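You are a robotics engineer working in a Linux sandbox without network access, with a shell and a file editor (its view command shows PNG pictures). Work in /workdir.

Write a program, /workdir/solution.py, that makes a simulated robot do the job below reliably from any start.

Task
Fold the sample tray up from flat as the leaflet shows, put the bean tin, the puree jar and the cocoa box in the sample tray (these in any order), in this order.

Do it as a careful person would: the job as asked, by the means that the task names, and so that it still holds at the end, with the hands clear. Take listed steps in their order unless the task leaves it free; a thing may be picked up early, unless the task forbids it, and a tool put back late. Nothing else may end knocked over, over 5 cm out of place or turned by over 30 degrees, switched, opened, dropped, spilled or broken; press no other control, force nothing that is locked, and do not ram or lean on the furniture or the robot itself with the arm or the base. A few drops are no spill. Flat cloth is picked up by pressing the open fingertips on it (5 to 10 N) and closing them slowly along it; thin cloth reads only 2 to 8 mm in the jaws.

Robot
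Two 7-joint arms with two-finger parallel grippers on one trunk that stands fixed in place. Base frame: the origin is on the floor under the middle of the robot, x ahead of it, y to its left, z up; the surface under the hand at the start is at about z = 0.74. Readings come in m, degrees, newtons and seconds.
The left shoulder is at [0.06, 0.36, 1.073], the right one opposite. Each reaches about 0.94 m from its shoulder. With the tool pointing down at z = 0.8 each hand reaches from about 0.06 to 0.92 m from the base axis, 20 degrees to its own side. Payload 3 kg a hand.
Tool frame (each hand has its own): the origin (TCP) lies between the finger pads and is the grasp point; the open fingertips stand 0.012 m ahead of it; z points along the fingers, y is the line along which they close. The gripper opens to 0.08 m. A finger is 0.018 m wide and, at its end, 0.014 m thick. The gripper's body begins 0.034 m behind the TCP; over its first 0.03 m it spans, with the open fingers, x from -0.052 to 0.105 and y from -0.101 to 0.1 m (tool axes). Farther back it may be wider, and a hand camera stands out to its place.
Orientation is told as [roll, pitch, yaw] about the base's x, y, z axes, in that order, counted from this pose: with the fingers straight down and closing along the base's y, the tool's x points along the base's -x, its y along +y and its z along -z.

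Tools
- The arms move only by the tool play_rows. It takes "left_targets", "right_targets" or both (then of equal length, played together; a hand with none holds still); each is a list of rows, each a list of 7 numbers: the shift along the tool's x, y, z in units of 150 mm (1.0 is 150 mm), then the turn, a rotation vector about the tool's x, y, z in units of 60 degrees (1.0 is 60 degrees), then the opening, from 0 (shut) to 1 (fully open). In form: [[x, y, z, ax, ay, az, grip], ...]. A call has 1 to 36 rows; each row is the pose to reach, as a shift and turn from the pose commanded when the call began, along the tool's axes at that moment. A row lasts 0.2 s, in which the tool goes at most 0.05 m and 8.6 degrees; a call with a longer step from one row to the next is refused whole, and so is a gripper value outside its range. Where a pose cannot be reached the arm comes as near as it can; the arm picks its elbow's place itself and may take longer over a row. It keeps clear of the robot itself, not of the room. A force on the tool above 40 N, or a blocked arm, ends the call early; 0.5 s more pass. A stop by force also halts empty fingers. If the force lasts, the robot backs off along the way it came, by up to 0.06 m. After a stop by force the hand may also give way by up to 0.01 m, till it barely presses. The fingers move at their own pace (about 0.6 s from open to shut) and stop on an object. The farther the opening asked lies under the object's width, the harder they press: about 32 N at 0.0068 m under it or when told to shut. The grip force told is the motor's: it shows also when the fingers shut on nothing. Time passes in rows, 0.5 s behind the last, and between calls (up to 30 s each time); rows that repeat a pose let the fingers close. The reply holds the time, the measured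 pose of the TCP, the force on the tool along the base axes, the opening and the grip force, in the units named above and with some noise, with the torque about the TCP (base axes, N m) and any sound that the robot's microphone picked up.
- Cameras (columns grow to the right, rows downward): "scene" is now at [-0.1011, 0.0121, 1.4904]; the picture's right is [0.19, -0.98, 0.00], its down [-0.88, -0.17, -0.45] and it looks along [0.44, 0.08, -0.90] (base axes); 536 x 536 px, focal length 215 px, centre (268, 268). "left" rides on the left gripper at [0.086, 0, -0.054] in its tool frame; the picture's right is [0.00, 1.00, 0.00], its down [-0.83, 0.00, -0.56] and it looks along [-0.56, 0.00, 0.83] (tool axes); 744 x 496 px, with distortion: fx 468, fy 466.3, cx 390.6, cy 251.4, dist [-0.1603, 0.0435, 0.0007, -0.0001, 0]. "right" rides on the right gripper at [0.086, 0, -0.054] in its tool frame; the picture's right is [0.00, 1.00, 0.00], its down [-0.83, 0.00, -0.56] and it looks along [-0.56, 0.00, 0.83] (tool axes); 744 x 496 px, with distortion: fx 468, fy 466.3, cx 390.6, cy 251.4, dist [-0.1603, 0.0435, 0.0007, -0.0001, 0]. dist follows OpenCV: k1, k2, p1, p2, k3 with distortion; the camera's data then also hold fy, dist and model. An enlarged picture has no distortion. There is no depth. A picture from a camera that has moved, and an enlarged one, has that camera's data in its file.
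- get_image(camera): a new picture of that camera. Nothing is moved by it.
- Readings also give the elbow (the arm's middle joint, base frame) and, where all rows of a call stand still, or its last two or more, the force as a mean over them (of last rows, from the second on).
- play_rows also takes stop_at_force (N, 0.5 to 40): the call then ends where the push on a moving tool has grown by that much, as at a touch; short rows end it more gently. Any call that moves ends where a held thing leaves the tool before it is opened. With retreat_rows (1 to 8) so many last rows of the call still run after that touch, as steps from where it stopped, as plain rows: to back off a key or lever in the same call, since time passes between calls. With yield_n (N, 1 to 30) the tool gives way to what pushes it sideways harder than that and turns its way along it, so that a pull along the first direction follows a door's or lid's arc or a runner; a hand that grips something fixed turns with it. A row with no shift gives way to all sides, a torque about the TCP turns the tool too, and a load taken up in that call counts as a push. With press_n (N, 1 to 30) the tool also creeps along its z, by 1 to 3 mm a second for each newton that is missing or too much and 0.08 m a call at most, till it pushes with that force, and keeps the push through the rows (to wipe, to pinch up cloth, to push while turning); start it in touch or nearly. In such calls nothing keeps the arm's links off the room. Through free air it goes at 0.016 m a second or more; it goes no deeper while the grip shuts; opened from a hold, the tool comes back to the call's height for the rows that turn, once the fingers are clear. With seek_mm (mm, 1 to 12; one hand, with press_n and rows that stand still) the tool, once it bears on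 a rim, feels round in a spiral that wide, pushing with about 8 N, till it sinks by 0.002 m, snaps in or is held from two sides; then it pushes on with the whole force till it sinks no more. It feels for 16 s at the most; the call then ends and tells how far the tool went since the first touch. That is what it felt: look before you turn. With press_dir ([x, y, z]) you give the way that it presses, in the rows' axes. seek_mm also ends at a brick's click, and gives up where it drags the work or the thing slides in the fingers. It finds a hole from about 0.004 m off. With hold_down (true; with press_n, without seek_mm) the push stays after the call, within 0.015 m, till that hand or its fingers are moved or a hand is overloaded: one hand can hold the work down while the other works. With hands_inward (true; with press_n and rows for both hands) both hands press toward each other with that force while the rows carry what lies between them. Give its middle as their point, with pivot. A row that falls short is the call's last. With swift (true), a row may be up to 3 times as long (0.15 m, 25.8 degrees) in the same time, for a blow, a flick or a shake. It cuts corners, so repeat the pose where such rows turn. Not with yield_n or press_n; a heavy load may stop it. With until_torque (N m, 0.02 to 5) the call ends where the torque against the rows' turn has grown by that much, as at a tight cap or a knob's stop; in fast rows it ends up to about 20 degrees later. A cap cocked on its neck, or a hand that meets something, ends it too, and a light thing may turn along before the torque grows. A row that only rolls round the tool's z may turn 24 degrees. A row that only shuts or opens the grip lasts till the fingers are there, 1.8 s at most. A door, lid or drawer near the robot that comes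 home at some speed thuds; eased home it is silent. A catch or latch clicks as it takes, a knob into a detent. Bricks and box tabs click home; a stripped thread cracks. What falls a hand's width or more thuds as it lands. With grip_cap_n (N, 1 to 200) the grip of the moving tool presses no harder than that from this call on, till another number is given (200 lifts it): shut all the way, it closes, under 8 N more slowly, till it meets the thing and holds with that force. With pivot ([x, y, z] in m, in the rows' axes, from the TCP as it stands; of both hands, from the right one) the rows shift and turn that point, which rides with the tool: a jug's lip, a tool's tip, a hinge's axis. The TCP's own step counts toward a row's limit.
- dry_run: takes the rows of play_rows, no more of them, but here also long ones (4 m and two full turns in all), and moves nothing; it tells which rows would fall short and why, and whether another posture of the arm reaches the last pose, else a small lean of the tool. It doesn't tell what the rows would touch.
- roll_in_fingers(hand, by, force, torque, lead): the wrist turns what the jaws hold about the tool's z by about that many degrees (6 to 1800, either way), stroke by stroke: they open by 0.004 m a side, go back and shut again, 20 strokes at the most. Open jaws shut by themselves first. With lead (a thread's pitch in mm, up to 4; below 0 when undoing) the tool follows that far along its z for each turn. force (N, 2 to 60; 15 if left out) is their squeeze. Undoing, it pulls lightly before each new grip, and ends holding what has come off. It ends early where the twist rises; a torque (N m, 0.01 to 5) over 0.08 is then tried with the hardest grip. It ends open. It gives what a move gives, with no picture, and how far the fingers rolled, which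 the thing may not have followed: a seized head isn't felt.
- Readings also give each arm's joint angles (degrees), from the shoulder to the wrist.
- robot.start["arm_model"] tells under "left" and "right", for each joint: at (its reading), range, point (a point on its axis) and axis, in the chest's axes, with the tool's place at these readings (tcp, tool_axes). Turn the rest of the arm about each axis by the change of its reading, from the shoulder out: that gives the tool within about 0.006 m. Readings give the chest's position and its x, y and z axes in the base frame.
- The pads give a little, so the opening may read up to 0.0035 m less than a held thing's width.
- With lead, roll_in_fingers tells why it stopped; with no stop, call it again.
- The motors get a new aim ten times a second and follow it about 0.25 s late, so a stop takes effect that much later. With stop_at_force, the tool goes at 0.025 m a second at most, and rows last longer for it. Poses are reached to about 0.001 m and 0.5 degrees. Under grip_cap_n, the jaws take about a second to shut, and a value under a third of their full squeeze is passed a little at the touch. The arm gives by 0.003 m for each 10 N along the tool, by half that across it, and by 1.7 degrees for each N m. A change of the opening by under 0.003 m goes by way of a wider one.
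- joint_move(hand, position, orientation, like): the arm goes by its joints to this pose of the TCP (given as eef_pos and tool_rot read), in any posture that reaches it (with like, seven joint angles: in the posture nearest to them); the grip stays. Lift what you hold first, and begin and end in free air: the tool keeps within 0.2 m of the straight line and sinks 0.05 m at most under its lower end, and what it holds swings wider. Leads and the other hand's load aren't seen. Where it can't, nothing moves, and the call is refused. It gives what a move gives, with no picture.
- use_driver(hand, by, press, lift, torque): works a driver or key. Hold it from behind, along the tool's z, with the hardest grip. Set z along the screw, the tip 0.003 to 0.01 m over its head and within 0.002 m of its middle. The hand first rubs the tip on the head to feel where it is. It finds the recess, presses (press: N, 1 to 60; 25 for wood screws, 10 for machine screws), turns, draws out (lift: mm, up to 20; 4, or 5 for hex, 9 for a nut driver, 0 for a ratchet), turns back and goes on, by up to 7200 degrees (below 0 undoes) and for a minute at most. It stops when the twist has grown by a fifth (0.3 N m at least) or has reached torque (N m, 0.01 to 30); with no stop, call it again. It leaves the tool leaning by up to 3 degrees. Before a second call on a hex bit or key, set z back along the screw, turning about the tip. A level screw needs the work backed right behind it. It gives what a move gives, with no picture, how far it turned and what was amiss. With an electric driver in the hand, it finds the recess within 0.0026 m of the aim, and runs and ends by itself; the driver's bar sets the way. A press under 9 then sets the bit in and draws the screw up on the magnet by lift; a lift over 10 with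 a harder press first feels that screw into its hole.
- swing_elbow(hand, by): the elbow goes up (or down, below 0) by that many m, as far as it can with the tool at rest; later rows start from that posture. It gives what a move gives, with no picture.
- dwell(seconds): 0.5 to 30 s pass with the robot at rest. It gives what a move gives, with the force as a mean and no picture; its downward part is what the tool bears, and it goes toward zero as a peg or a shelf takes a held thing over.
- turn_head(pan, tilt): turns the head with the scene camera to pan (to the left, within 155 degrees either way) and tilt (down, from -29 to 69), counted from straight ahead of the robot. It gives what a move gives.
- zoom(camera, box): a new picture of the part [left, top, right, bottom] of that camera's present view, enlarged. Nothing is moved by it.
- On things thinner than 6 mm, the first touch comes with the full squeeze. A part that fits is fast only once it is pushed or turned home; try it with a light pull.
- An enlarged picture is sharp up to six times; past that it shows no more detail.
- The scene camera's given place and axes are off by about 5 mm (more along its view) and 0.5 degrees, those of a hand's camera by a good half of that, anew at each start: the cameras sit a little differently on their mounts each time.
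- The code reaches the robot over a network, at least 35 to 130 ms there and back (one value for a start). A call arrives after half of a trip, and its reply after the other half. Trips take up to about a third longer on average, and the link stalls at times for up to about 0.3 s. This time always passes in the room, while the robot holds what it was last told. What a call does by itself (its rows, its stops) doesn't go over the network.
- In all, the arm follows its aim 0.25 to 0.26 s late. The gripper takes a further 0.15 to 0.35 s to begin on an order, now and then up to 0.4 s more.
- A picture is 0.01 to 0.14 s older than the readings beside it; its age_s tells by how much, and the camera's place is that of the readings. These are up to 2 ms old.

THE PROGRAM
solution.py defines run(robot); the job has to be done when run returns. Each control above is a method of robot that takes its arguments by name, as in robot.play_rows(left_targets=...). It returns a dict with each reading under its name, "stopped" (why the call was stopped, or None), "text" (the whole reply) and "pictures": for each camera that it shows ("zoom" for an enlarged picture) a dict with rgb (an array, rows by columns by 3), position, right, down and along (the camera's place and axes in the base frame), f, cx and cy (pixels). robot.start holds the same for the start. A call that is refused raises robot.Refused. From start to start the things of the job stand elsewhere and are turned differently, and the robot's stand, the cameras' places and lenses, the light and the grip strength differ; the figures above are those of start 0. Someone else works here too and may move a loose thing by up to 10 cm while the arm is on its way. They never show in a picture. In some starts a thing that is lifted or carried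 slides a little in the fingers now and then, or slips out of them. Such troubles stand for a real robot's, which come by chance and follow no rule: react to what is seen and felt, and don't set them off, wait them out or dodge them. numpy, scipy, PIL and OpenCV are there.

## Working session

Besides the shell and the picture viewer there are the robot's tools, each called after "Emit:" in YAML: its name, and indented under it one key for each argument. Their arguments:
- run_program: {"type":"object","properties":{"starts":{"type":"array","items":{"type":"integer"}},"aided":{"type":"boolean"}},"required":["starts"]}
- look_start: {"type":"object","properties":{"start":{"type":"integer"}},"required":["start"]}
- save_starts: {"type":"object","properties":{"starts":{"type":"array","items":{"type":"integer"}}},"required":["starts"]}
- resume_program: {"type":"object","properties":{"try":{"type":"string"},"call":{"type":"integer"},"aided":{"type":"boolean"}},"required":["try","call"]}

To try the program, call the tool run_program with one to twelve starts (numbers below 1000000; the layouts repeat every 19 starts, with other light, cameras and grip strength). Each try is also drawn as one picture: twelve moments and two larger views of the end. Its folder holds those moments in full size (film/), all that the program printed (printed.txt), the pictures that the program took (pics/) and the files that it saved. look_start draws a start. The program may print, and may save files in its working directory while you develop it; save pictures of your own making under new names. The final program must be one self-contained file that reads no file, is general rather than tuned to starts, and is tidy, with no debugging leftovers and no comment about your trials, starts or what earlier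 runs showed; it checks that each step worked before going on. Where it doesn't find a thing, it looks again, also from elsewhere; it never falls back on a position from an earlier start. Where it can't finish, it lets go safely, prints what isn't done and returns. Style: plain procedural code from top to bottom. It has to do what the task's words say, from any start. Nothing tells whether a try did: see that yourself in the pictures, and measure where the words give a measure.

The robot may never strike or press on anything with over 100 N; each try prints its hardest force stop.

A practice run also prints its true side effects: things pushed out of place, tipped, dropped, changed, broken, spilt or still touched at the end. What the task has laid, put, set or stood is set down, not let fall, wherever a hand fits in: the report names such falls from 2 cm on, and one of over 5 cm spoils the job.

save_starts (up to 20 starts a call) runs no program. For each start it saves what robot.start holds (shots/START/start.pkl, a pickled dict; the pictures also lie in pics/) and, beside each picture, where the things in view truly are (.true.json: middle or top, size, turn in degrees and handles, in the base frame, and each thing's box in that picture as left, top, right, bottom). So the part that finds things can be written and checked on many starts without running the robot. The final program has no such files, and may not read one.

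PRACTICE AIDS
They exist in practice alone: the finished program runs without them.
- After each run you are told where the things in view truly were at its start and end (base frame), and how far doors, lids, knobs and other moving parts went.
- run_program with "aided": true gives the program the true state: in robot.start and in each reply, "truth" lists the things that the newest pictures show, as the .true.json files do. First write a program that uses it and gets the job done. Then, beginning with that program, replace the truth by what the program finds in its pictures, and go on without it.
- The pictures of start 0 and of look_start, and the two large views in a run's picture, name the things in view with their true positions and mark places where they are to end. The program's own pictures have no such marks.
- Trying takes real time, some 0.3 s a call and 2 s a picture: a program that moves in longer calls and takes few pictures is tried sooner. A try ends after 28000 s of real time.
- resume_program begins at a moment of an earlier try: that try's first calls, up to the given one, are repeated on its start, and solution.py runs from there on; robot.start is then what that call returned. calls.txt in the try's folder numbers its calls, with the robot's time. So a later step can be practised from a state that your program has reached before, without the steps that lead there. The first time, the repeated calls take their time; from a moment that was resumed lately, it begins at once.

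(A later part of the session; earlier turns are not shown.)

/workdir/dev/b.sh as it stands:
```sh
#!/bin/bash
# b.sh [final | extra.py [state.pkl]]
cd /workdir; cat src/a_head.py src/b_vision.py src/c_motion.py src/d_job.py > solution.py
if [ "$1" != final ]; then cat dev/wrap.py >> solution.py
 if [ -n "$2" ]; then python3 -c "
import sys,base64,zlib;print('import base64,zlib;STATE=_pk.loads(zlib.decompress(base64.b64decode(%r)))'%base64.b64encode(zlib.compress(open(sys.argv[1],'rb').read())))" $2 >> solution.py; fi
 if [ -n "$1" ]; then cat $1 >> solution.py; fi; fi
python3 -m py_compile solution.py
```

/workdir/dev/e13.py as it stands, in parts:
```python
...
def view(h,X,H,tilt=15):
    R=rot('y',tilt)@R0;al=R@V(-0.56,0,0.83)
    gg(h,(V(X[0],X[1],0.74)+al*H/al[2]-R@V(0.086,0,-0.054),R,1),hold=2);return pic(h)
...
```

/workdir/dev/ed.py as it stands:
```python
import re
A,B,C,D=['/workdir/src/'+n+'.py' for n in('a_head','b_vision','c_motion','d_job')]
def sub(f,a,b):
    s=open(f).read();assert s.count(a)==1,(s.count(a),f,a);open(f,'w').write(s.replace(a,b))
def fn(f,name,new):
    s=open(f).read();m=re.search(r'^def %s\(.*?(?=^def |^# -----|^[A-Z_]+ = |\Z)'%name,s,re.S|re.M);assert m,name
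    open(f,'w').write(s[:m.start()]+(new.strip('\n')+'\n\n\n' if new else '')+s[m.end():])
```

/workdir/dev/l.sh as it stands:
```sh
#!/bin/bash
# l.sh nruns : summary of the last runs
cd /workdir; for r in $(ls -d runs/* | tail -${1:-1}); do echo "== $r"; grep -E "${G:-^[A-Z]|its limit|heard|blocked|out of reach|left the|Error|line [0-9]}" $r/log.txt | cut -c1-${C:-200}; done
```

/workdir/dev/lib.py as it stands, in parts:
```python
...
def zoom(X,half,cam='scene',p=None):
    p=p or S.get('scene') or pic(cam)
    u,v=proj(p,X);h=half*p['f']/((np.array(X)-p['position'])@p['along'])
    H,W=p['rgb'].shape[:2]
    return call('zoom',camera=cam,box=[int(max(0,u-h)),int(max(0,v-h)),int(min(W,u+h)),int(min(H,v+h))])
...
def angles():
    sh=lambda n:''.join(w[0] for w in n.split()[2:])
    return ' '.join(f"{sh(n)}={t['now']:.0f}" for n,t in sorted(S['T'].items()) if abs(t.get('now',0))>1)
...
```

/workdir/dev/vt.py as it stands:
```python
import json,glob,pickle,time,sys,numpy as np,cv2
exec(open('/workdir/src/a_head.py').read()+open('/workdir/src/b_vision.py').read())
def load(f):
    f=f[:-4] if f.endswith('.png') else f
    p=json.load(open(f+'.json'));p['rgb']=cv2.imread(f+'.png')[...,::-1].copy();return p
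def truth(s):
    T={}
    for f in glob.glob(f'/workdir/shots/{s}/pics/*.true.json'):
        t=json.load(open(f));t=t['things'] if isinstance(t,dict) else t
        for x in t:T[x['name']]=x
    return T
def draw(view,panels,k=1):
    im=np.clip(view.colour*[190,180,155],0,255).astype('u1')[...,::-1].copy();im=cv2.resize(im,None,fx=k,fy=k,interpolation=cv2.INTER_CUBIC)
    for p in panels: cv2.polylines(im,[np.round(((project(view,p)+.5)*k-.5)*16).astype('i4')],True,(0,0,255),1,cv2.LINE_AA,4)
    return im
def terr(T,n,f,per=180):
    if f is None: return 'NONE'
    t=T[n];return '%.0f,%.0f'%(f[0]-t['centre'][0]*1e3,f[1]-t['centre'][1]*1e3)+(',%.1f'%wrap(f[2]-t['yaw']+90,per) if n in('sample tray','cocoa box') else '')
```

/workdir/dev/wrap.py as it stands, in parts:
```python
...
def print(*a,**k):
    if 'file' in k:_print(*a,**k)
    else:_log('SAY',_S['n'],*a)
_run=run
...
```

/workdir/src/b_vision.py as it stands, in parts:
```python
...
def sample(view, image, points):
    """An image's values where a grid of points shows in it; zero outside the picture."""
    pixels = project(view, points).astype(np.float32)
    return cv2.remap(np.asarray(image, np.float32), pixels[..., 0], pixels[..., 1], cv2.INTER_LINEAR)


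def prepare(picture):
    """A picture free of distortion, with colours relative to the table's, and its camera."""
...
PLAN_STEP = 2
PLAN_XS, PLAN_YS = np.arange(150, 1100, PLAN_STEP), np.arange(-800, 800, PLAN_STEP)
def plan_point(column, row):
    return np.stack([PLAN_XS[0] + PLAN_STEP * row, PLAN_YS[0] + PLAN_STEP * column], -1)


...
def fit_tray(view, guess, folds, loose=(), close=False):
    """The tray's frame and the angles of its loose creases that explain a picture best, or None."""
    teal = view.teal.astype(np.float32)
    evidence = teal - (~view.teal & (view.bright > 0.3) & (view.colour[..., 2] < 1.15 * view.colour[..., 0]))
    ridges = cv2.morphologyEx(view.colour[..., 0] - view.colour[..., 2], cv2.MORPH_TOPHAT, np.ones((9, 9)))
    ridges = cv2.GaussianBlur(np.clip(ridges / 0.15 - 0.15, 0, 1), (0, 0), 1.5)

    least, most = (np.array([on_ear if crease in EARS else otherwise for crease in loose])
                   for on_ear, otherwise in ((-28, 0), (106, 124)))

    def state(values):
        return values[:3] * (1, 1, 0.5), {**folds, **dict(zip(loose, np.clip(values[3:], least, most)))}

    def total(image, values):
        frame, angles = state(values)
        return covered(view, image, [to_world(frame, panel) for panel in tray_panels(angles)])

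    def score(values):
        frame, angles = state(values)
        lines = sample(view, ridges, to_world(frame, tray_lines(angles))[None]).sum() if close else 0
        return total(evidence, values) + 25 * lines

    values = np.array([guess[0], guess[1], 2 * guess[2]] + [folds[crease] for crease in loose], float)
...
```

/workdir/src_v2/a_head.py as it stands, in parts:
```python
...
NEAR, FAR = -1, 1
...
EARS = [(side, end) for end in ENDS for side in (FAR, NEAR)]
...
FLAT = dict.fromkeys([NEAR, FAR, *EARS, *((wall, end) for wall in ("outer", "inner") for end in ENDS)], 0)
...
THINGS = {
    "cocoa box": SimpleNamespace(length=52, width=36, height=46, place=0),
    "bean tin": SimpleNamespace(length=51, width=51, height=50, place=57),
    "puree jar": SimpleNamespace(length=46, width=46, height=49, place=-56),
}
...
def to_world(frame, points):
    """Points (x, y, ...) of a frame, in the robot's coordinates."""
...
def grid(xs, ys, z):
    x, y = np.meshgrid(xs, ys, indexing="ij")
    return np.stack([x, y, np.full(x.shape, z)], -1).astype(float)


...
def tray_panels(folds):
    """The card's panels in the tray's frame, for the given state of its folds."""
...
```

```bash
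cd /workdir; cat > /tmp/e.py <<'E'
import sys;sys.path.insert(0,'/workdir/dev')
from ed import *
fn(B,'find_tin','''
def find_tin(view, region):
    """The tin shows a darker disc in a bright ring."""
    image = sample(view, view.colour[..., 2], grid(PLAN_XS, PLAN_YS, THINGS["bean tin"].height))
    widened = cv2.dilate(image, cv2.getStructuringElement(cv2.MORPH_CROSS, (3, 3)))
    x, y = np.meshgrid(*[np.arange(-14, 15) * PLAN_STEP] * 2)
    radius, sector = np.hypot(x, y), np.round(np.arctan2(y, x) * 4 / np.pi) % 8

    def mean(values, part):
        return cv2.filter2D(values, -1, (part / part.sum()).astype(np.float32))

    ring, disc = abs(radius - 21.5) < 1.5, abs(radius - 14.5) < 2
    score = np.min([mean(widened, ring & (sector == k)) - mean(image, disc & (sector == k)) for k in range(8)], axis=0)
    score = np.maximum(score, 0) * region * (mean(image, radius < 17) < 1.0)
    row, column = np.unravel_index(cv2.GaussianBlur(score, (0, 0), 1).argmax(), score.shape)
    return np.array([*plan_point(column, row), 0.0]), score[row, column] / 0.45
''')
E
python3 /tmp/e.py; cat > /tmp/t.py <<'E'
import sys;sys.path.insert(0,'/workdir/dev')
from vt import *
import collections
P=grid(PLAN_XS,PLAN_YS,0)
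for run,lim,x0,x1 in (('043_start5',60,299,760),('043_start2',70,457,830),('043_start16',80,205,640),('041_start19',40,244,690),('040_start13',40,396,830)):
    reg=(P[...,0]>x0)&(P[...,0]<x1+150)&(abs(P[...,1])<580);out=[]
    for f in sorted(glob.glob(f'/workdir/runs/{run}/pics/*.png')):
        n=f.split('/')[-1][:-4]
        if 'scene' in n or int(n.split('_')[0])>lim or n[:3]=='000':continue
        try:v=prepare(load(f))
        except Trouble:continue
        p,s=find_tin(v,reg);p2,s2=find_tin(v,reg&(np.linalg.norm(P[...,:2]-p[:2],axis=2)>40))
        out.append(f"{n[:5]}:{p[0]:.0f},{p[1]:.0f}={s:.2f}/{s2:.2f}")
    print(run,' '.join(out[:12]))
for f in ['360_left','375_left','386_left','477_left']:
    v=prepare(load('/workdir/runs/043_start16/pics/'+f))
    fo={**FLAT,NEAR:86,FAR:86};lo=[NEAR,FAR,*EARS]
    t=time.time();r=fit_tray(v,np.array([330,8,-4.]),fo,lo,True);print(f,r and (r[0].round(1).tolist(),[round(r[1][k]) for k in lo]),round(time.time()-t,1))
E
python3 /tmp/t.py
```

```text
043_start5 004_z:476,292=1.18/0.26 005_z:476,292=1.22/0.28 006_z:352,-346=0.44/0.43 008_z:476,292=1.18/0.26 009_z:476,292=1.22/0.29 010_z:352,-346=0.44/0.43 012_l:464,294=0.86/0.12 016_z:476,292=1.18/0.26 017_z:476,292=1.22/0.28 018_z:352,-346=0.44/0.43 020_l:464,294=0.91/0.12 024_z:476,292=1.18/0.26
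043_start2 005_z:524,262=1.28/0.21 006_z:524,262=1.32/0.22 007_z:488,-296=0.12/0.08 009_z:524,262=1.28/0.21 010_z:524,262=1.32/0.22 011_z:488,-296=0.12/0.08 013_r:492,-296=0.17/0.13 027_z:524,262=1.28/0.21 028_z:524,262=1.32/0.22 029_z:490,-416=0.21/0.10 031_l:510,264=1.36/0.12 046_z:678,300=1.10/0.22
043_start16 004_z:612,464=0.92/0.29 005_z:348,-220=0.45/0.28 006_z:350,-220=0.42/0.15 008_z:612,464=0.92/0.29 009_z:348,-220=0.44/0.28 010_z:350,-220=0.42/0.15 012_r:352,-226=0.17/0.15 016_z:612,464=0.92/0.29 017_z:348,-220=0.43/0.27 018_z:348,-220=0.43/0.14 020_r:352,-226=0.18/0.15 036_z:612,464=0.92/0.30
041_start19 004_z:474,354=1.29/0.30 005_z:530,-236=0.43/0.20 006_z:530,-236=0.41/0.20 008_z:474,354=1.27/0.30 009_z:530,-236=0.42/0.19 010_z:530,-236=0.42/0.20 012_r:336,-280=0.37/0.15 026_z:474,354=1.27/0.30 027_z:530,-236=0.42/0.20 028_z:530,-236=0.41/0.20 030_l:480,354=1.89/0.21
040_start13 
360_left ([337.5, -3.5, 0.0], [88, 86, -7, -14, -7, -12]) 0.8
375_left ([321.0, 18.0, -6.0], [88, 86, 13, -14, -7, 106]) 0.9
386_left ([321.5, 17.5, -6.5], [88, 78, 84, -12, -6, 6]) 0.9
477_left ([334.0, 22.5, -10.5], [79, 85, 40, -8, 106, 14]) 0.8
```

```bash
cd /workdir; cat > /tmp/t.py <<'E'
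import sys;sys.path.insert(0,'/workdir/dev')
from vt import *
ims=[]
for f in ['375_left','386_left']:
    v=prepare(load('/workdir/runs/043_start16/pics/'+f))
    fo={**FLAT,NEAR:86,FAR:86};lo=[NEAR,FAR,*EARS]
    r=fit_tray(v,np.array([330,8,-4.]),fo,lo,True)
    im=draw(v,[to_world(r[0],p) for p in tray_panels(r[1])])
    m=np.dstack([v.teal*255]*3).astype('u1')
    ims.append(np.vstack([im[60:420],m[60:420]]))
cv2.imwrite('/tmp/a.png',np.hstack(ims))
E
python3 /tmp/t.py
```

```text
(no output)
```

View /tmp/a.png

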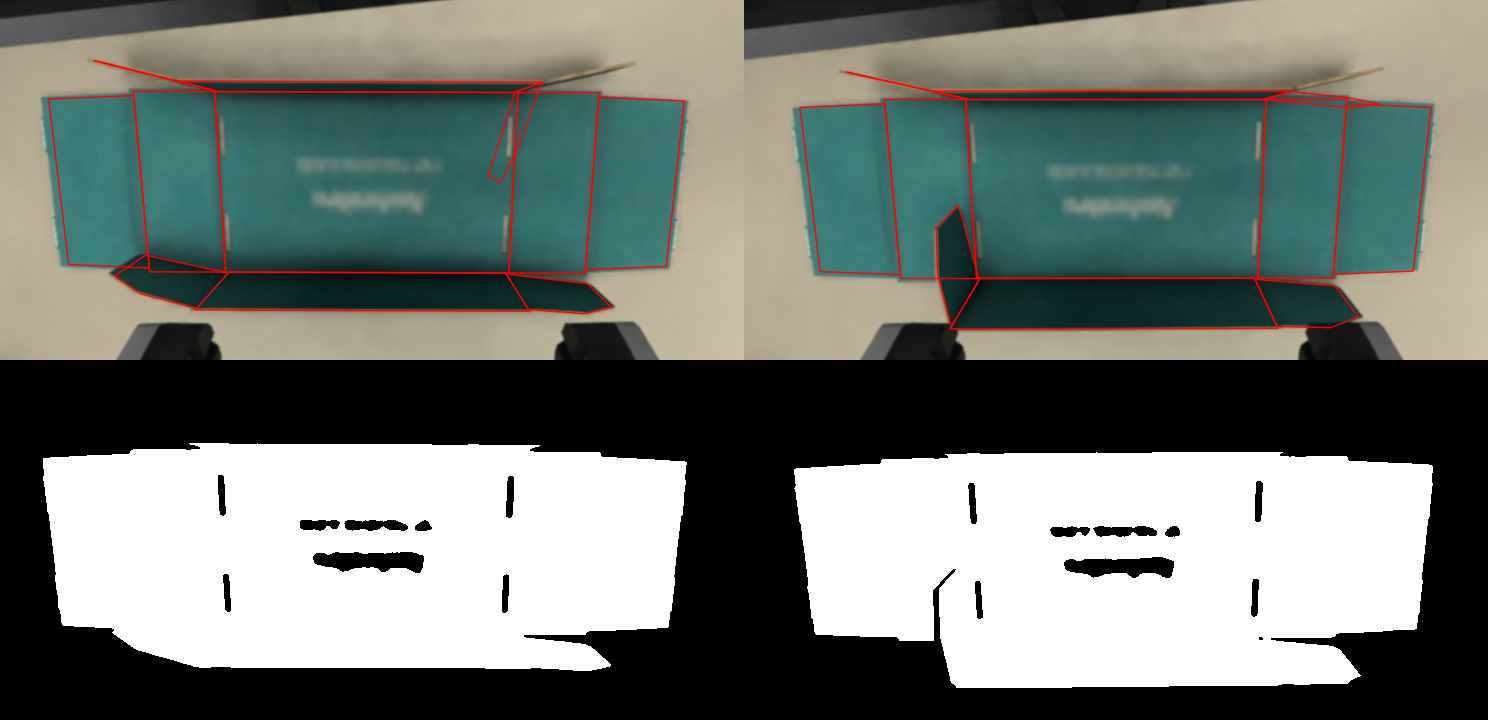

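```bash
cd /workdir; cat > /tmp/e.py <<'E'
import sys;sys.path.insert(0,'/workdir/dev')
from ed import *
sub(B,'''    ridges = cv2.GaussianBlur(np.clip(ridges / 0.15 - 0.15, 0, 1), (0, 0), 1.5)
''','''    on_table = cv2.dilate(view.teal.astype(np.uint8), np.ones((7, 7))) == 0
    ridges = np.maximum(ridges, on_table * cv2.morphologyEx(view.colour[..., 2], cv2.MORPH_BLACKHAT, np.ones((9, 9))))
    ridges = cv2.GaussianBlur(np.clip(ridges / 0.15 - 0.15, 0, 1), (0, 0), 1.5)
''')
sub(B,"(106, 124)","(101, 124)")
sub(B,'''        return total(evidence, values) + 25 * lines
''','''        # An ear counts as folded only if its edge shows there.
        return total(evidence, values) + 25 * lines - 150 * sum(angles[ear] > 45 for ear in EARS)
''')
E
python3 /tmp/e.py; cat > /tmp/t.py <<'E'
import sys;sys.path.insert(0,'/workdir/dev')
from vt import *
import re
for run in ('043_start16','043_start2','041_start19'):
    L=[l for l in open(f'/workdir/runs/{run}/log.txt') if l.startswith('INSPECT')]
    F=[f for f in sorted(glob.glob(f'/workdir/runs/{run}/pics/*_left.png'))]
    calls=[int(l.split()[0][1:]) for l in open(f'/workdir/runs/{run}/log.txt') if 'get_image left' in l]
    for l in L:
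        n=int(l.split()[1]);tr=dict((a,int(b)) for a,b in re.findall(r'(\w+)=(-?\d+)',l))
        if tr.get('bw',0)<70 or tr.get('row',0)>10 or tr.get('low',0)>10:continue
        f=F[1+calls.index(n)];g=np.array(l.split('[')[1].split(']')[0].split(),float)
        v=prepare(load(f));fo={**FLAT,NEAR:86,FAR:86};lo=[NEAR,FAR,*EARS]
        r=fit_tray(v,g+(4,-5,2),fo,lo,True);print(run[-2:],n,r and [round(r[1][k]) for k in lo],[tr.get(k,0) for k in('fw','bw','rbe','rfe','lbe','lfe')])
E
python3 /tmp/t.py
```

```text
16 202 [88, 86, -8, 6, -7, -13] [88, 87, -6, -13, -6, -13]
16 326 [88, 86, -8, -13, -6, -12] [88, 86, -6, -13, -6, -13]
16 341 [88, 86, 12, -13, -7, -13] [88, 87, 15, -13, -6, -13]
16 351 [88, 78, 82, -12, -8, -14] [88, 78, 86, -13, -6, -13]
t2 175 [87, 88, -8, 0, -8, 0] [86, 87, -8, 0, -8, 0]
t2 187 [86, 88, -8, -2, -9, 0] [86, 87, -8, 0, -8, 0]
t2 202 [86, 88, 1, 0, -8, -1] [86, 87, 2, 0, -8, 0]
t2 219 [86, 80, 4, -1, -8, 0] [86, 78, 5, 0, -7, 0]
t2 242 [86, 80, 4, 0, -8, 0] [86, 78, 5, 0, -7, 0]
t2 259 [86, 85, 6, -1, -7, -1] [86, 83, 8, 0, -7, 0]
t2 280 [86, 86, 6, 0, -7, 0] [86, 83, 8, 0, -7, 0]
t2 311 [86, 88, 12, 0, -8, 0] [85, 87, 15, 0, -7, 0]
t2 331 [82, 79, 88, 66, -8, 0] [81, 78, 89, 67, -7, 0]
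t2 345 [76, 78, 88, 76, -10, 0] [74, 78, 89, 78, -7, 0]
19 109 [88, 0, -4, 0, -4, -1] [0, 86, 0, 0, 0, 0]
19 116 [88, 0, -4, 0, -4, 0] [0, 86, 0, 0, 0, 0]
19 141 [86, 88, -1, -1, -1, 0] [86, 86, 0, 0, 0, 0]
19 148 [86, 88, -1, 0, 0, -1] [86, 86, 0, 0, 0, 0]
19 162 [77, 86, 87, 96, -2, -1] [82, 76, 0, 0, 94, 86]
19 195 [80, 86, 88, 96, 85, 98] [83, 78, 96, 83, 94, 86]
```

```bash
cd /workdir; cat > dev/r2.py <<'E'
def main(robot):
    _run(robot)
    robot._r.turn_head(pan=0,tilt=40);robot._r.zoom(camera='scene',box=[170,170,370,370])
E
dev/b.sh dev/r2.py
```

```text
(no output)
```

Emit:
run_program:
  starts: [2,16,5]
  aided: true

```text
start 2: the program ran to its end; ended at 1057 s after 520 calls; force stops 5, the hardest at 47 N; side effects: none; picture: runs/044_start2/film.png
truly, at the start (base frame, m): sample tray middle [0.616, -0.098, 0.741], turned -103.0 degrees; bean tin middle [0.512, 0.259, 0.765], turned -135.0 degrees; sample tray inside top [0.62, -0.099, 0.742], turned -103.0 degrees; puree jar middle [0.523, -0.284, 0.766], turned -74.0 degrees; cocoa box middle [0.762, -0.35, 0.763], turned 106.0 degrees; sample tray right inner wall middle [0.573, -0.289, 0.741], turned to 0.0 degrees (shut 90.0, open 0.0); sample tray right front ear middle [0.496, -0.207, 0.741], turned to 0.0 degrees (shut 90.0, open 0.0); sample tray left inner wall middle [0.659, 0.093, 0.741], turned to -0.0 degrees (shut 90.0, open 0.0); sample tray right wall top middle [0.58, -0.259, 0.741], turned to 0.0 degrees (shut 90.0, open 0.0); sample tray left wall top middle [0.653, 0.063, 0.741], turned to -0.0 degrees (shut 90.0, open 0.0); sample tray right outer wall middle [0.587, -0.229, 0.741], turned to -0.0 degrees (shut 90.0, open 0.0); sample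 tray left outer wall middle [0.646, 0.033, 0.741], turned to 0.0 degrees (shut 90.0, open 0.0); sample tray left front ear middle [0.555, 0.052, 0.741], turned to 0.0 degrees (shut 90.0, open 0.0); sample tray left back ear middle [0.736, 0.011, 0.741], turned to 0.0 degrees (shut 90.0, open 0.0); sample tray right back ear middle [0.678, -0.248, 0.741], turned to 0.0 degrees (shut 90.0, open 0.0); sample tray front wall middle [0.524, -0.077, 0.741], turned to 0.0 degrees (shut 90.0, open 0.0)
truly, at the end (base frame, m): sample tray middle [0.563, 0.009, 0.741], turned -89.0 degrees; bean tin middle [0.652, 0.302, 0.765], turned -135.0 degrees; sample tray inside top [0.567, 0.009, 0.742], turned -89.0 degrees; puree jar middle [0.528, -0.419, 0.764], turned -74.0 degrees; cocoa box middle [0.762, -0.35, 0.763], turned 106.0 degrees
truly, parts that move: sample tray right inner wall turns from 90 (shut) to 0 (open) degrees: 0 at the start, -11.6 to 137.4 on the way, 3.4 at the end; sample tray right front ear turns from 90 (shut) to 0 (open) degrees: 0 at the start, -16.8 to 153.8 on the way, 89.9 at the end; sample tray left inner wall turns from 90 (shut) to 0 (open) degrees: -0 at the start, -0 to 0.3 on the way, -0 at the end; sample tray right wall top turns from 90 (shut) to 0 (open) degrees: 0 at the start, -31.6 to 121.5 on the way, 81.2 at the end; sample tray left wall top turns from 90 (shut) to 0 (open) degrees: -0 at the start, -0.3 to 0.5 on the way, 0.2 at the end; sample tray right outer wall turns from 90 (shut) to 0 (open) degrees: -0 at the start, -0 to 92.8 on the way, 41 at the end; sample tray left outer wall turns from 90 (shut) to 0 (open) degrees: 0 at the start, 0 to 0.7 on the way, 0.3 at the end; sample tray left front ear turns from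 90 (shut) to 0 (open) degrees: 0 at the start, -16.8 to 150.6 on the way, 88.2 at the end

start 16: the program ran to its end; ended at 1062 s after 511 calls; force stops 1, the hardest at 40 N; side effects: none; picture: runs/044_start16/film.png
truly, at the start (base frame, m): sample tray middle [0.379, 0.025, 0.741], turned -118.0 degrees; bean tin middle [0.603, 0.456, 0.765], turned -162.0 degrees; sample tray inside top [0.382, 0.023, 0.742], turned -118.0 degrees; puree jar middle [0.376, -0.235, 0.764], turned -19.0 degrees; cocoa box middle [0.467, -0.286, 0.763], turned 123.0 degrees; sample tray left wall top middle [0.457, 0.171, 0.741], turned to 0.0 degrees (shut 90.0, open 0.0); sample tray left inner wall middle [0.471, 0.197, 0.741], turned to 0.0 degrees (shut 90.0, open 0.0); sample tray left outer wall middle [0.442, 0.144, 0.741], turned to 0.0 degrees (shut 90.0, open 0.0); sample tray left back ear middle [0.524, 0.098, 0.741], turned to 0.0 degrees (shut 90.0, open 0.0); leaflet middle [0.706, 0.098, 0.873], turned -102.0 degrees; sample tray left front ear middle [0.36, 0.186, 0.741], turned to 0.0 degrees (shut 90.0, open 0.0); sample tray back wall middle [0.462, -0.02, 0.741], turned to 0.0 degrees (shut 90.0, open 0.0); sample tray front wall middle [0.295, 0.07, 0.741], turned to 0.0 degrees (shut 90.0, open 0.0); sample tray right outer wall middle [0.315, -0.093, 0.741], turned to 0.0 degrees (shut 90.0, open 0.0); sample tray right back ear middle [0.398, -0.136, 0.741], turned to 0.0 degrees (shut 90.0, open 0.0); sample tray right front ear middle [0.234, -0.048, 0.741], turned to 0.0 degrees (shut 90.0, open 0.0)
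truly, at the end (base frame, m): sample tray middle [0.345, 0.002, 0.741], turned -90.0 degrees; bean tin middle [0.346, 0.059, 0.767], turned 109.0 degrees; sample tray inside top [0.349, 0.002, 0.742], turned -90.0 degrees; puree jar middle [0.348, -0.063, 0.766], turned 72.0 degrees; cocoa box middle [0.345, -0.005, 0.765], turned -179.0 degrees
truly, parts that move: sample tray left wall top turns from 90 (shut) to 0 (open) degrees: 0 at the start, 0 to 88.6 on the way, 87.5 at the end; sample tray left inner wall turns from 90 (shut) to 0 (open) degrees: 0 at the start, 0 to 131.6 on the way, 91.8 at the end; sample tray left outer wall turns from 90 (shut) to 0 (open) degrees: 0 at the start, -0.1 to 90.5 on the way, 89.5 at the end; sample tray left back ear turns from 90 (shut) to 0 (open) degrees: 0 at the start, -17.3 to 142.9 on the way, 89.5 at the end; sample tray left front ear turns from 90 (shut) to 0 (open) degrees: 0 at the start, -17.3 to 148.7 on the way, 89.5 at the end; sample tray back wall turns from 90 (shut) to 0 (open) degrees: 0 at the start, 0 to 145.4 on the way, 84.7 at the end; sample tray front wall turns from 90 (shut) to 0 (open) degrees: 0 at the start, 0 to 145.4 on the way, 85.2 at the end; sample tray right outer wall turns from 90 (shut) to 0 (open) degrees: 0 at the start, 0 to 90.4 on the way, 89.5 at the end

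start 5: the program ran to its end; ended at 1070 s after 544 calls; force stops 4, the hardest at 40 N; side effects: none; picture: runs/044_start5/film.png
truly, at the start (base frame, m): sample tray middle [0.461, -0.065, 0.741], turned 125.0 degrees; bean tin middle [0.463, 0.294, 0.765], turned -154.0 degrees; sample tray inside top [0.458, -0.067, 0.742], turned 125.0 degrees; puree jar middle [0.378, -0.362, 0.764], turned 64.0 degrees; cocoa box middle [0.49, -0.28, 0.763], turned -54.0 degrees; sample tray right front ear middle [0.461, 0.097, 0.741], turned to 0.0 degrees (shut 90.0, open 0.0); sample tray front wall middle [0.539, -0.011, 0.741], turned to 0.0 degrees (shut 90.0, open 0.0); sample tray left back ear middle [0.462, -0.227, 0.741], turned to 0.0 degrees (shut 90.0, open 0.0); sample tray left inner wall middle [0.574, -0.225, 0.741], turned to 0.0 degrees (shut 90.0, open 0.0); sample tray left wall top middle [0.556, -0.2, 0.741], turned to 0.0 degrees (shut 90.0, open 0.0); sample tray left outer wall middle [0.539, -0.175, 0.741], turned to 0.0 degrees (shut 90.0, open 0.0); sample tray right outer wall middle [0.384, 0.045, 0.741], turned to 0.0 degrees (shut 90.0, open 0.0); sample tray right inner wall middle [0.349, 0.095, 0.741], turned to 0.0 degrees (shut 90.0, open 0.0); sample tray left front ear middle [0.614, -0.12, 0.741], turned to 0.0 degrees (shut 90.0, open 0.0); sample tray back wall middle [0.384, -0.119, 0.741], turned to 0.0 degrees (shut 90.0, open 0.0); sample tray right back ear middle [0.309, -0.01, 0.741], turned to 0.0 degrees (shut 90.0, open 0.0)
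truly, at the end (base frame, m): sample tray middle [0.452, -0.02, 0.741], turned 84.0 degrees; bean tin middle [0.459, 0.039, 0.767], turned 110.0 degrees; sample tray inside top [0.448, -0.019, 0.742], turned 84.0 degrees; puree jar middle [0.446, -0.073, 0.766], turned 146.0 degrees; cocoa box middle [0.454, -0.018, 0.765], turned -7.0 degrees
truly, parts that move: sample tray right front ear turns from 90 (shut) to 0 (open) degrees: 0 at the start, -17.8 to 143.5 on the way, 89.5 at the end; sample tray front wall turns from 90 (shut) to 0 (open) degrees: 0 at the start, 0 to 145.6 on the way, 84.6 at the end; sample tray left back ear turns from 90 (shut) to 0 (open) degrees: 0 at the start, -11.2 to 146 on the way, 89.5 at the end; sample tray left inner wall turns from 90 (shut) to 0 (open) degrees: 0 at the start, 0 to 125.8 on the way, 92.7 at the end; sample tray left wall top turns from 90 (shut) to 0 (open) degrees: 0 at the start, 0 to 87.6 on the way, 86.6 at the end; sample tray left outer wall turns from 90 (shut) to 0 (open) degrees: 0 at the start, 0 to 90.5 on the way, 89.5 at the end; sample tray right outer wall turns from 90 (shut) to 0 (open) degrees: 0 at the start, -0.1 to 90.5 on the way, 89.5 at the end; sample tray right inner wall turns from 90 (shut) to 0 (open) degrees: 0 at the start, 0 to 131.7 on the way, 92.5 at the end
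```

```bash
cd /workdir; G='^(INSPECT|DONE (slide|drag|press)|SAY|GRASP|INSIDE|END|CRASH)|its limit|blocked|left the|out of reach' C=175 dev/l.sh 3
```

```text
== runs/044_start16
GRASP 17 jar [385 -236 0] e9,-0 right yaw 0.0 gap 45.7
DONE slide 44 None
DONE slide 64 None
INSPECT 74 [363.1 -1.9 -1.1] [3 6] TRUE [363 1 -1.0] 
INSPECT 106 [365.9 -2.0 -0.3] [25 8] TRUE [367 0 0.0] fw=21
INSPECT 115 [365.9 -1.5 -0.3] [24 7] TRUE [367 0 0.0] fw=21
INSPECT 157 [369.9 -3.0 0.7] [86 4] TRUE [369 -1 1.0] fw=86 lfe=-6 rfe=-6
INSPECT 166 [369.9 -2.5 0.4] [86 5] TRUE [369 -1 1.0] fw=86 lfe=-6 rfe=-6
DONE drag 174 None
INSPECT 184 [298.2 3.7 0.5] [86 5] TRUE [298 4 1.0] fw=87 lfe=-6 rfe=-6
INSPECT 212 [297.0 -0.4 0.0] [86 86] TRUE [296 3 0.0] bw=87 fw=86 lbe=-6 lfe=-6 rbe=-6 rfe=-6
INSPECT 222 [297.0 -0.4 0.0] [86 86] TRUE [296 3 0.0] bw=87 fw=86 lbe=-6 lfe=-6 rbe=-6 rfe=-6
DONE drag 230 None
INSPECT 244 [345.7 -0.2 0.3] [86 86 -7 -6] TRUE [345 4 0.0] bw=86 fw=87 lbe=-6 lfe=-6 rbe=-6 rfe=-6
INSPECT 267 [344.7 1.8 0.3] [86 86 82 84] TRUE [344 2 0.0] bw=86 fw=87 lbe=-6 lfe=-6 rbe=86 rfe=87
INSPECT 277 [344.7 1.8 0.3] [86 85 83 84 -6 -6] TRUE [344 2 0.0] bw=86 fw=87 lbe=-6 lfe=-6 rbe=86 rfe=87
INSPECT 298 [345.2 1.8 0.3] [86 84 83 86 84 88] TRUE [344 3 0.0] bw=84 fw=87 lbe=85 lfe=89 rbe=86 rfe=87
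SAY 301 The left elbow stays where it is.
INSPECT 309 [344.7 1.8 0.3] [86 84 83 85 84 88] TRUE [344 3 0.0] bw=84 fw=87 lbe=85 lfe=89 rbe=86 rfe=87
SAY 339 Trying to lock the right end wall: the end wall is not between the fingers.
INSPECT 352 [343.7 2.1 0.3] [87 81 83 84 84 88 18 37] TRUE [344 3 0.0] bw=82 fw=87 lbe=85 lfe=88 rbe=86 rfe=87 riw=44 row=14
#363 insist<pinch_end r [-0.3 -104.6 15.7] F [0.3 0.9 0.0] g12.0 stopped in row 4 (right hand): the held thing left the tool; the commanded pose is now the measured one t771 j
DONE press_tabs 373 None
INSPECT 386 [345.2 1.1 0.3] [85 84 84 88] TRUE [344 2 0.0] bw=84 fw=85 lbe=85 lfe=88 rbe=90 rfe=90 riw=93 row=90 rwt=86
#390 touch_down<lift_panel l [0.3 247.4 0.3] F [0.2 0.5 -0.8] g9.9 stopped in row 12 (left hand): F passed its limit at 40 N  t822 j146,12
DONE press_tabs 416 None
INSPECT 423 [346.2 0.3 0.3] [84 84] TRUE [345 2 0.0] bw=85 fw=85 lbe=90 lfe=90 liw=92 low=90 lwt=88 rbe=90 rfe=90 riw=93 row=90 rwt=86
INSIDE
GRASP 438 box [471 -284 32] e4,3,-1 right yaw 32.0 gap 50.7
INSPECT 448 [345.7 0.8 0.5] [85 84] TRUE [345 2 0.0] bw=85 fw=85 lbe=90 lfe=90 liw=92 low=90 lwt=88 rbe=90 rfe=90 riw=93 row=90 rwt=86
INSIDE box [346 -7 -90] e1,-2,-1
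INSPECT 451 [346.2 0.3 0.5] [84 85] TRUE [345 2 0.0] bw=85 fw=85 lbe=90 lfe=90 liw=92 low=90 lwt=88 rbe=90 rfe=90 riw=93 row=90 rwt=86
INSIDE box [346 -7 -90] e1,-2,-0
GRASP 464 tin [606 454 0] e3,0 left yaw 0.0 gap 50.5
INSPECT 474 [344.2 0.3 0.5] [86 82] TRUE [345 2 0.0] bw=85 fw=85 lbe=90 lfe=90 liw=92 low=90 lwt=88 rbe=90 rfe=90 riw=93 row=90 rwt=86
INSIDE box [346 -6 -88] e1,-1,1 tin [346 58 0] e0,-1
INSPECT 478 [346.7 0.3 0.5] [84 85] TRUE [345 2 0.0] bw=85 fw=85 lbe=90 lfe=90 liw=92 low=90 lwt=88 rbe=90 rfe=90 riw=93 row=90 rwt=86
INSIDE box [346 -7 -89] e1,-2,0 tin [346 58 0] e0,-1
GRASP 496 jar [438 -380 0] e7,-1 right yaw 0.0 gap 45.5
INSPECT 506 [344.2 0.3 0.5] [86 82] TRUE [345 2 0.0] bw=85 fw=85 lbe=90 lfe=90 liw=92 low=90 lwt=88 rbe=90 rfe=90 riw=93 row=90 rwt=86
INSIDE box [346 -7 -90] e1,-2,-0 tin [346 58 0] e0,-1 jar [350 -69 0] e2,-6
SAY 508 The tray is folded and all three things stand in it.
END 508 cpu 32.5 wall 16:47:19 from 16:32:23
== runs/044_start2
GRASP 17 jar [525 -283 0] e2,1 right yaw 0.0 gap 45.7
GRASP 34 tin [510 264 0] e-2,-1 left yaw 0.0 gap 50.3
DONE slide 61 None
DONE slide 79 None
INSPECT 90 [609.9 0.3 -0.5] [0 0] TRUE [612 -5 -1.0] 
INSPECT 127 [614.9 -0.3 0.5] [87 0] TRUE [617 -5 0.0] fw=86 lfe=-5 rfe=-5
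INSPECT 137 [614.4 -0.3 0.5] [87 0] TRUE [617 -5 0.0] fw=86 lfe=-5 rfe=-5
DONE drag 146 None
INSPECT 157 [552.2 -1.9 -0.4] [87 0] TRUE [554 -7 -1.0] fw=86 lfe=-5 rfe=-5
INSPECT 185 [551.8 -2.4 -1.1] [86 88] TRUE [553 -8 -1.0] bw=87 fw=86 lbe=-8 lfe=-5 rbe=-8 rfe=-5
INSPECT 199 [551.3 -2.9 -1.1] [87 88 -8 -4] TRUE [553 -8 -1.0] bw=87 fw=86 lbe=-8 lfe=-5 rbe=-8 rfe=-5
INSPECT 218 [550.8 -2.9 -1.1] [87 86 85 91] TRUE [553 -8 -1.0] bw=85 fw=87 lbe=-8 lfe=-5 rbe=86 rfe=92
INSPECT 227 [550.8 -2.9 -1.1] [88 86 85 92 -8 -5] TRUE [553 -8 -1.0] bw=85 fw=87 lbe=-8 lfe=-5 rbe=86 rfe=92
INSPECT 246 [550.8 -2.9 -1.1] [88 85 85 92 82 90] TRUE [552 -8 -1.0] bw=83 fw=87 lbe=81 lfe=89 rbe=85 rfe=92
INSPECT 255 [550.3 -2.9 -1.4] [88 85 86 92 81 90] TRUE [552 -8 -1.0] bw=83 fw=87 lbe=81 lfe=89 rbe=85 rfe=92
SAY 322 Trying to lock the right end wall: the tabs did not click.
INSPECT 335 [553.7 -6.0 -1.9] [86 86 45 45 82 91 92 0] TRUE [555 -11 -2.0] bw=85 fw=86 lbe=81 lfe=89 rbe=86 rfe=90 riw=69 row=52 rwt=42
#345 roll_end<close_end r [5.5 -113.6 36.2] F [0.4 -2.1 1.7] g44.6 stopped in row 4 (right hand): F passed its limit at 40 N  t704 j16,4
RAISE roll_end stopped in row 4 (right hand): the force on the tool passed its limit at 40 N (the readings are from after the stop); the commanded pose is now the measured one
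SAY 345 Trying to lock the right end wall: stopped in row 4 (right hand): the force on the tool passed its limit at 40 N (the readings are from after the stop); the commanded 
INSPECT 359 [555.5 11.9 -0.3] [86 84 45 45 81 90 92 4] TRUE [556 7 -1.0] bw=81 fw=87 lbe=80 lfe=89 rbe=86 rfe=88 riw=6 row=41 rwt=78
#369 roll_end<close_end r [3.6 -101.0 51.0] F [0.4 0.6 3.4] g64.1 stopped in row 2 (right hand): F passed its limit at 47 N  t758 j11,6
RAISE roll_end stopped in row 2 (right hand): the force on the tool passed its limit at 47 N (the readings are from after the stop); the commanded pose is now the measured one
SAY 369 Trying to lock the right end wall: stopped in row 2 (right hand): the force on the tool passed its limit at 47 N (the readings are from after the stop); the commanded 
INSPECT 383 [554.2 5.6 0.2] [88 86 45 45 81 90 92 2] TRUE [556 1 0.0] bw=84 fw=87 lbe=80 lfe=89 rbe=86 rfe=92 riw=8 row=52 rwt=76
#393 roll_end<close_end r [3.3 -90.5 46.4] F [0.8 1.0 3.4] g54.9 stopped in row 4 (right hand): F passed its limit at 43 N  t809 j17,2
RAISE roll_end stopped in row 4 (right hand): the force on the tool passed its limit at 43 N (the readings are from after the stop); the commanded pose is now the measured one
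SAY 393 Trying to lock the right end wall: stopped in row 4 (right hand): the force on the tool passed its limit at 43 N (the readings are from after the stop); the commanded 
INSPECT 407 [556.0 -1.1 -0.1] [85 90 45 45 81 90 92 1] TRUE [558 -6 0.0] bw=88 fw=84 lbe=80 lfe=88 rbe=86 rfe=92 riw=11 row=52 rwt=78
#417 roll_end<close_end r [5.3 -93.1 44.5] F [0.6 0.0 8.2] g46.3 stopped in row 4 (right hand): F passed its limit at 44 N  t862 j15,4
RAISE roll_end stopped in row 4 (right hand): the force on the tool passed its limit at 44 N (the readings are from after the stop); the commanded pose is now the measured one
SAY 417 Trying to lock the right end wall: stopped in row 4 (right hand): the force on the tool passed its limit at 44 N (the readings are from after the stop); the commanded 
INSPECT 431 [560.2 -5.8 0.8] [81 90 45 101 81 90 92 0] TRUE [561 -11 0.0] bw=88 fw=81 lbe=80 lfe=88 rbe=86 rfe=89 riw=32 row=52 rwt=49
SAY 489 Trying to lock the right end wall: the tabs did not click.
INSPECT 502 [558.7 -2.8 0.8] [84 88 43 45 81 89 92 0] TRUE [561 -8 1.0] bw=86 fw=83 lbe=80 lfe=88 rbe=86 rfe=87 riw=73 row=52 rwt=17
#512 roll_end<close_end r [2.3 -113.3 34.9] F [0.3 -0.5 -0.2] g47.0 stopped in row 4 (right hand): F passed its limit at 40 N  t1045 j15,-1
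RAISE roll_end stopped in row 4 (right hand): the force on the tool passed its limit at 40 N (the readings are from after the stop); the commanded pose is now the measured one
SAY 512 Trying to lock the right end wall: stopped in row 4 (right hand): the force on the tool passed its limit at 40 N (the readings are from after the stop); the commanded 
SAY 512 Could not lock the right end wall.
SAY 518 Not done: folding the tray packing the cocoa box packing the bean tin packing the puree jar.
END 518 cpu 32.9 wall 16:48:16 from 16:32:22
== runs/044_start5
GRASP 17 box [490 -283 -144] e-1,-2,-0 right yaw 36.5 gap 50.8
GRASP 33 tin [464 294 0] e1,0 left yaw 0.0 gap 50.3
GRASP 55 jar [379 -365 0] e1,-1 right yaw 0.0 gap 44.7
#81 slide<bring_blank l [80.9 137.5 2.3] F [-0.5 1.0 0.7] g80.3 r [-54.8 -37.8 2.3] F [-1.1 0.8 0.8] g80.0 stopped in row 5 (right hand): F passed its limit at 40 N  t133 j19,
RAISE slide stopped in row 5 (right hand): the force on the tool passed its limit at 40 N (the readings are from after the stop); the commanded pose is now the measured one
SAY 81 Moving the blank: stopped in row 5 (right hand): the force on the tool passed its limit at 40 N (the readings are from after the stop); the commanded pose is now the me
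DONE slide 102 None
INSPECT 112 [444.3 -16.1 -3.4] [0 0] TRUE [444 -17 -3.0] 
#139 meet_edge<lift_panel r [-132.4 -65.7 0.3] F [-0.0 -1.0 -0.9] g0.0 stopped in row 3 (right hand): F passed its limit at 40 N  t217 j16,0
RAISE crease_long_wall stopped in row 3 (right hand): the force on the tool passed its limit at 40 N (the readings are from after the stop); the commanded pose is now the meas
SAY 139 Trying to raise the near long wall: stopped in row 3 (right hand): the force on the tool passed its limit at 40 N (the readings are from after the stop); the commanded
INSPECT 149 [449.4 -15.8 -2.5] [0 0] TRUE [448 -17 -2.0] 
INSPECT 177 [452.4 -16.3 -1.5] [26 0] TRUE [452 -17 -2.0] bw=21
INSPECT 187 [452.4 -15.8 -1.5] [26 0] TRUE [452 -17 -2.0] bw=21
#193 crease_long_wall<raise_long_wall r [-131.6 -65.5 17.8] F [0.4 0.3 0.1] g0.0 stopped in row 5 (left hand): F passed its limit at 40 N  t323 j2,4
RAISE crease_long_wall stopped in row 5 (left hand): the force on the tool passed its limit at 40 N (the readings are from after the stop); the commanded pose is now the measu
SAY 193 Trying to raise the near long wall: stopped in row 5 (left hand): the force on the tool passed its limit at 40 N (the readings are from after the stop); the commanded 
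INSPECT 202 [455.4 -16.8 -1.0] [26 0] TRUE [455 -17 -1.0] bw=22
INSPECT 215 [458.9 -16.3 -0.3] [86 0] TRUE [459 -17 0.0] bw=85
INSPECT 224 [458.9 -16.3 -0.3] [87 0] TRUE [459 -17 0.0] bw=85
DONE drag 231 None
INSPECT 240 [450.7 -19.2 -5.8] [87 0] TRUE [450 -20 -6.0] bw=85
DONE drag 248 None
INSPECT 258 [450.2 -19.2 -5.8] [87 0] TRUE [450 -20 -6.0] bw=85
INSPECT 285 [449.9 -20.1 -6.3] [86 88] TRUE [449 -20 -6.0] bw=85 fw=87 lfe=-6 rfe=-6
INSPECT 299 [450.4 -19.6 -6.3] [86 88 -6 -1] TRUE [449 -20 -6.0] bw=85 fw=87 lfe=-6 rfe=-6
INSPECT 319 [449.4 -20.6 -6.5] [86 88 88 88] TRUE [448 -21 -6.0] bw=86 fw=86 lbe=87 lfe=88 rfe=-6
INSPECT 329 [449.4 -20.6 -6.5] [86 88 88 88 -7 -1] TRUE [448 -21 -6.0] bw=86 fw=86 lbe=87 lfe=88 rfe=-6
INSPECT 349 [448.9 -19.6 -6.5] [87 86 88 88 86 89] TRUE [448 -20 -6.0] bw=86 fw=84 lbe=87 lfe=88 rbe=88 rfe=85
INSPECT 359 [448.9 -19.6 -6.3] [87 86 88 88 86 89] TRUE [448 -20 -6.0] bw=86 fw=84 lbe=87 lfe=88 rbe=88 rfe=85
#410 insist<press_tabs r [2.6 -104.7 13.8] F [0.7 -0.2 1.1] g6.3 stopped in row 3 (right hand): F passed its limit at 40 N  t816 j22,9
DONE press_tabs 412 None
INSPECT 424 [450.8 -20.0 -6.5] [86 86 86 89] TRUE [450 -21 -6.0] bw=85 fw=85 lbe=90 lfe=90 liw=92 low=90 lwt=87 rbe=88 rfe=85
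DONE press_tabs 460 None
INSPECT 467 [453.3 -20.2 -6.5] [84 88] TRUE [451 -20 -6.0] bw=85 fw=85 lbe=90 lfe=90 liw=93 low=90 lwt=87 rbe=90 rfe=90 riw=92 row=90 rwt=87
INSIDE
GRASP 480 box [542 -382 -144] e-2,-1,0 right yaw 36.0 gap 50.8
INSPECT 489 [452.8 -19.2 -6.3] [86 86] TRUE [452 -20 -6.0] bw=85 fw=85 lbe=90 lfe=90 liw=93 low=90 lwt=87 rbe=90 rfe=90 riw=92 row=90 rwt=87
INSIDE box [454 -18 -96] e-0,0,1
INSPECT 492 [451.8 -19.2 -6.5] [86 86] TRUE [452 -20 -6.0] bw=85 fw=85 lbe=90 lfe=90 liw=93 low=90 lwt=87 rbe=90 rfe=90 riw=92 row=90 rwt=87
INSIDE box [454 -18 -96] e0,0,2
GRASP 504 tin [392 330 0] e2,0 left yaw 0.0 gap 50.2
INSPECT 513 [452.8 -19.2 -6.5] [86 86] TRUE [452 -20 -6.0] bw=85 fw=85 lbe=90 lfe=90 liw=93 low=90 lwt=87 rbe=90 rfe=90 riw=92 row=90 rwt=87
INSIDE box [454 -18 -98] e-0,0,-1 tin [460 40 0] e1,1
INSPECT 516 [451.8 -19.2 -6.5] [86 86] TRUE [452 -20 -6.0] bw=85 fw=85 lbe=90 lfe=90 liw=93 low=90 lwt=87 rbe=90 rfe=90 riw=92 row=90 rwt=87
INSIDE box [454 -17 -96] e0,1,1 tin [460 40 0] e1,1
GRASP 531 jar [357 -444 0] e-2,-1 right yaw 0.0 gap 45.2
INSPECT 540 [451.3 -19.2 -6.5] [87 86] TRUE [452 -20 -6.0] bw=85 fw=85 lbe=90 lfe=90 liw=93 low=90 lwt=87 rbe=90 rfe=90 riw=92 row=90 rwt=87
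INSIDE box [454 -18 -96] e0,0,0 tin [460 40 0] e1,1 jar [446 -76 0] e0,-3
SAY 542 The tray is folded and all three things stand in it.
END 542 cpu 39.6 wall 16:47:53 from 16:32:24
```

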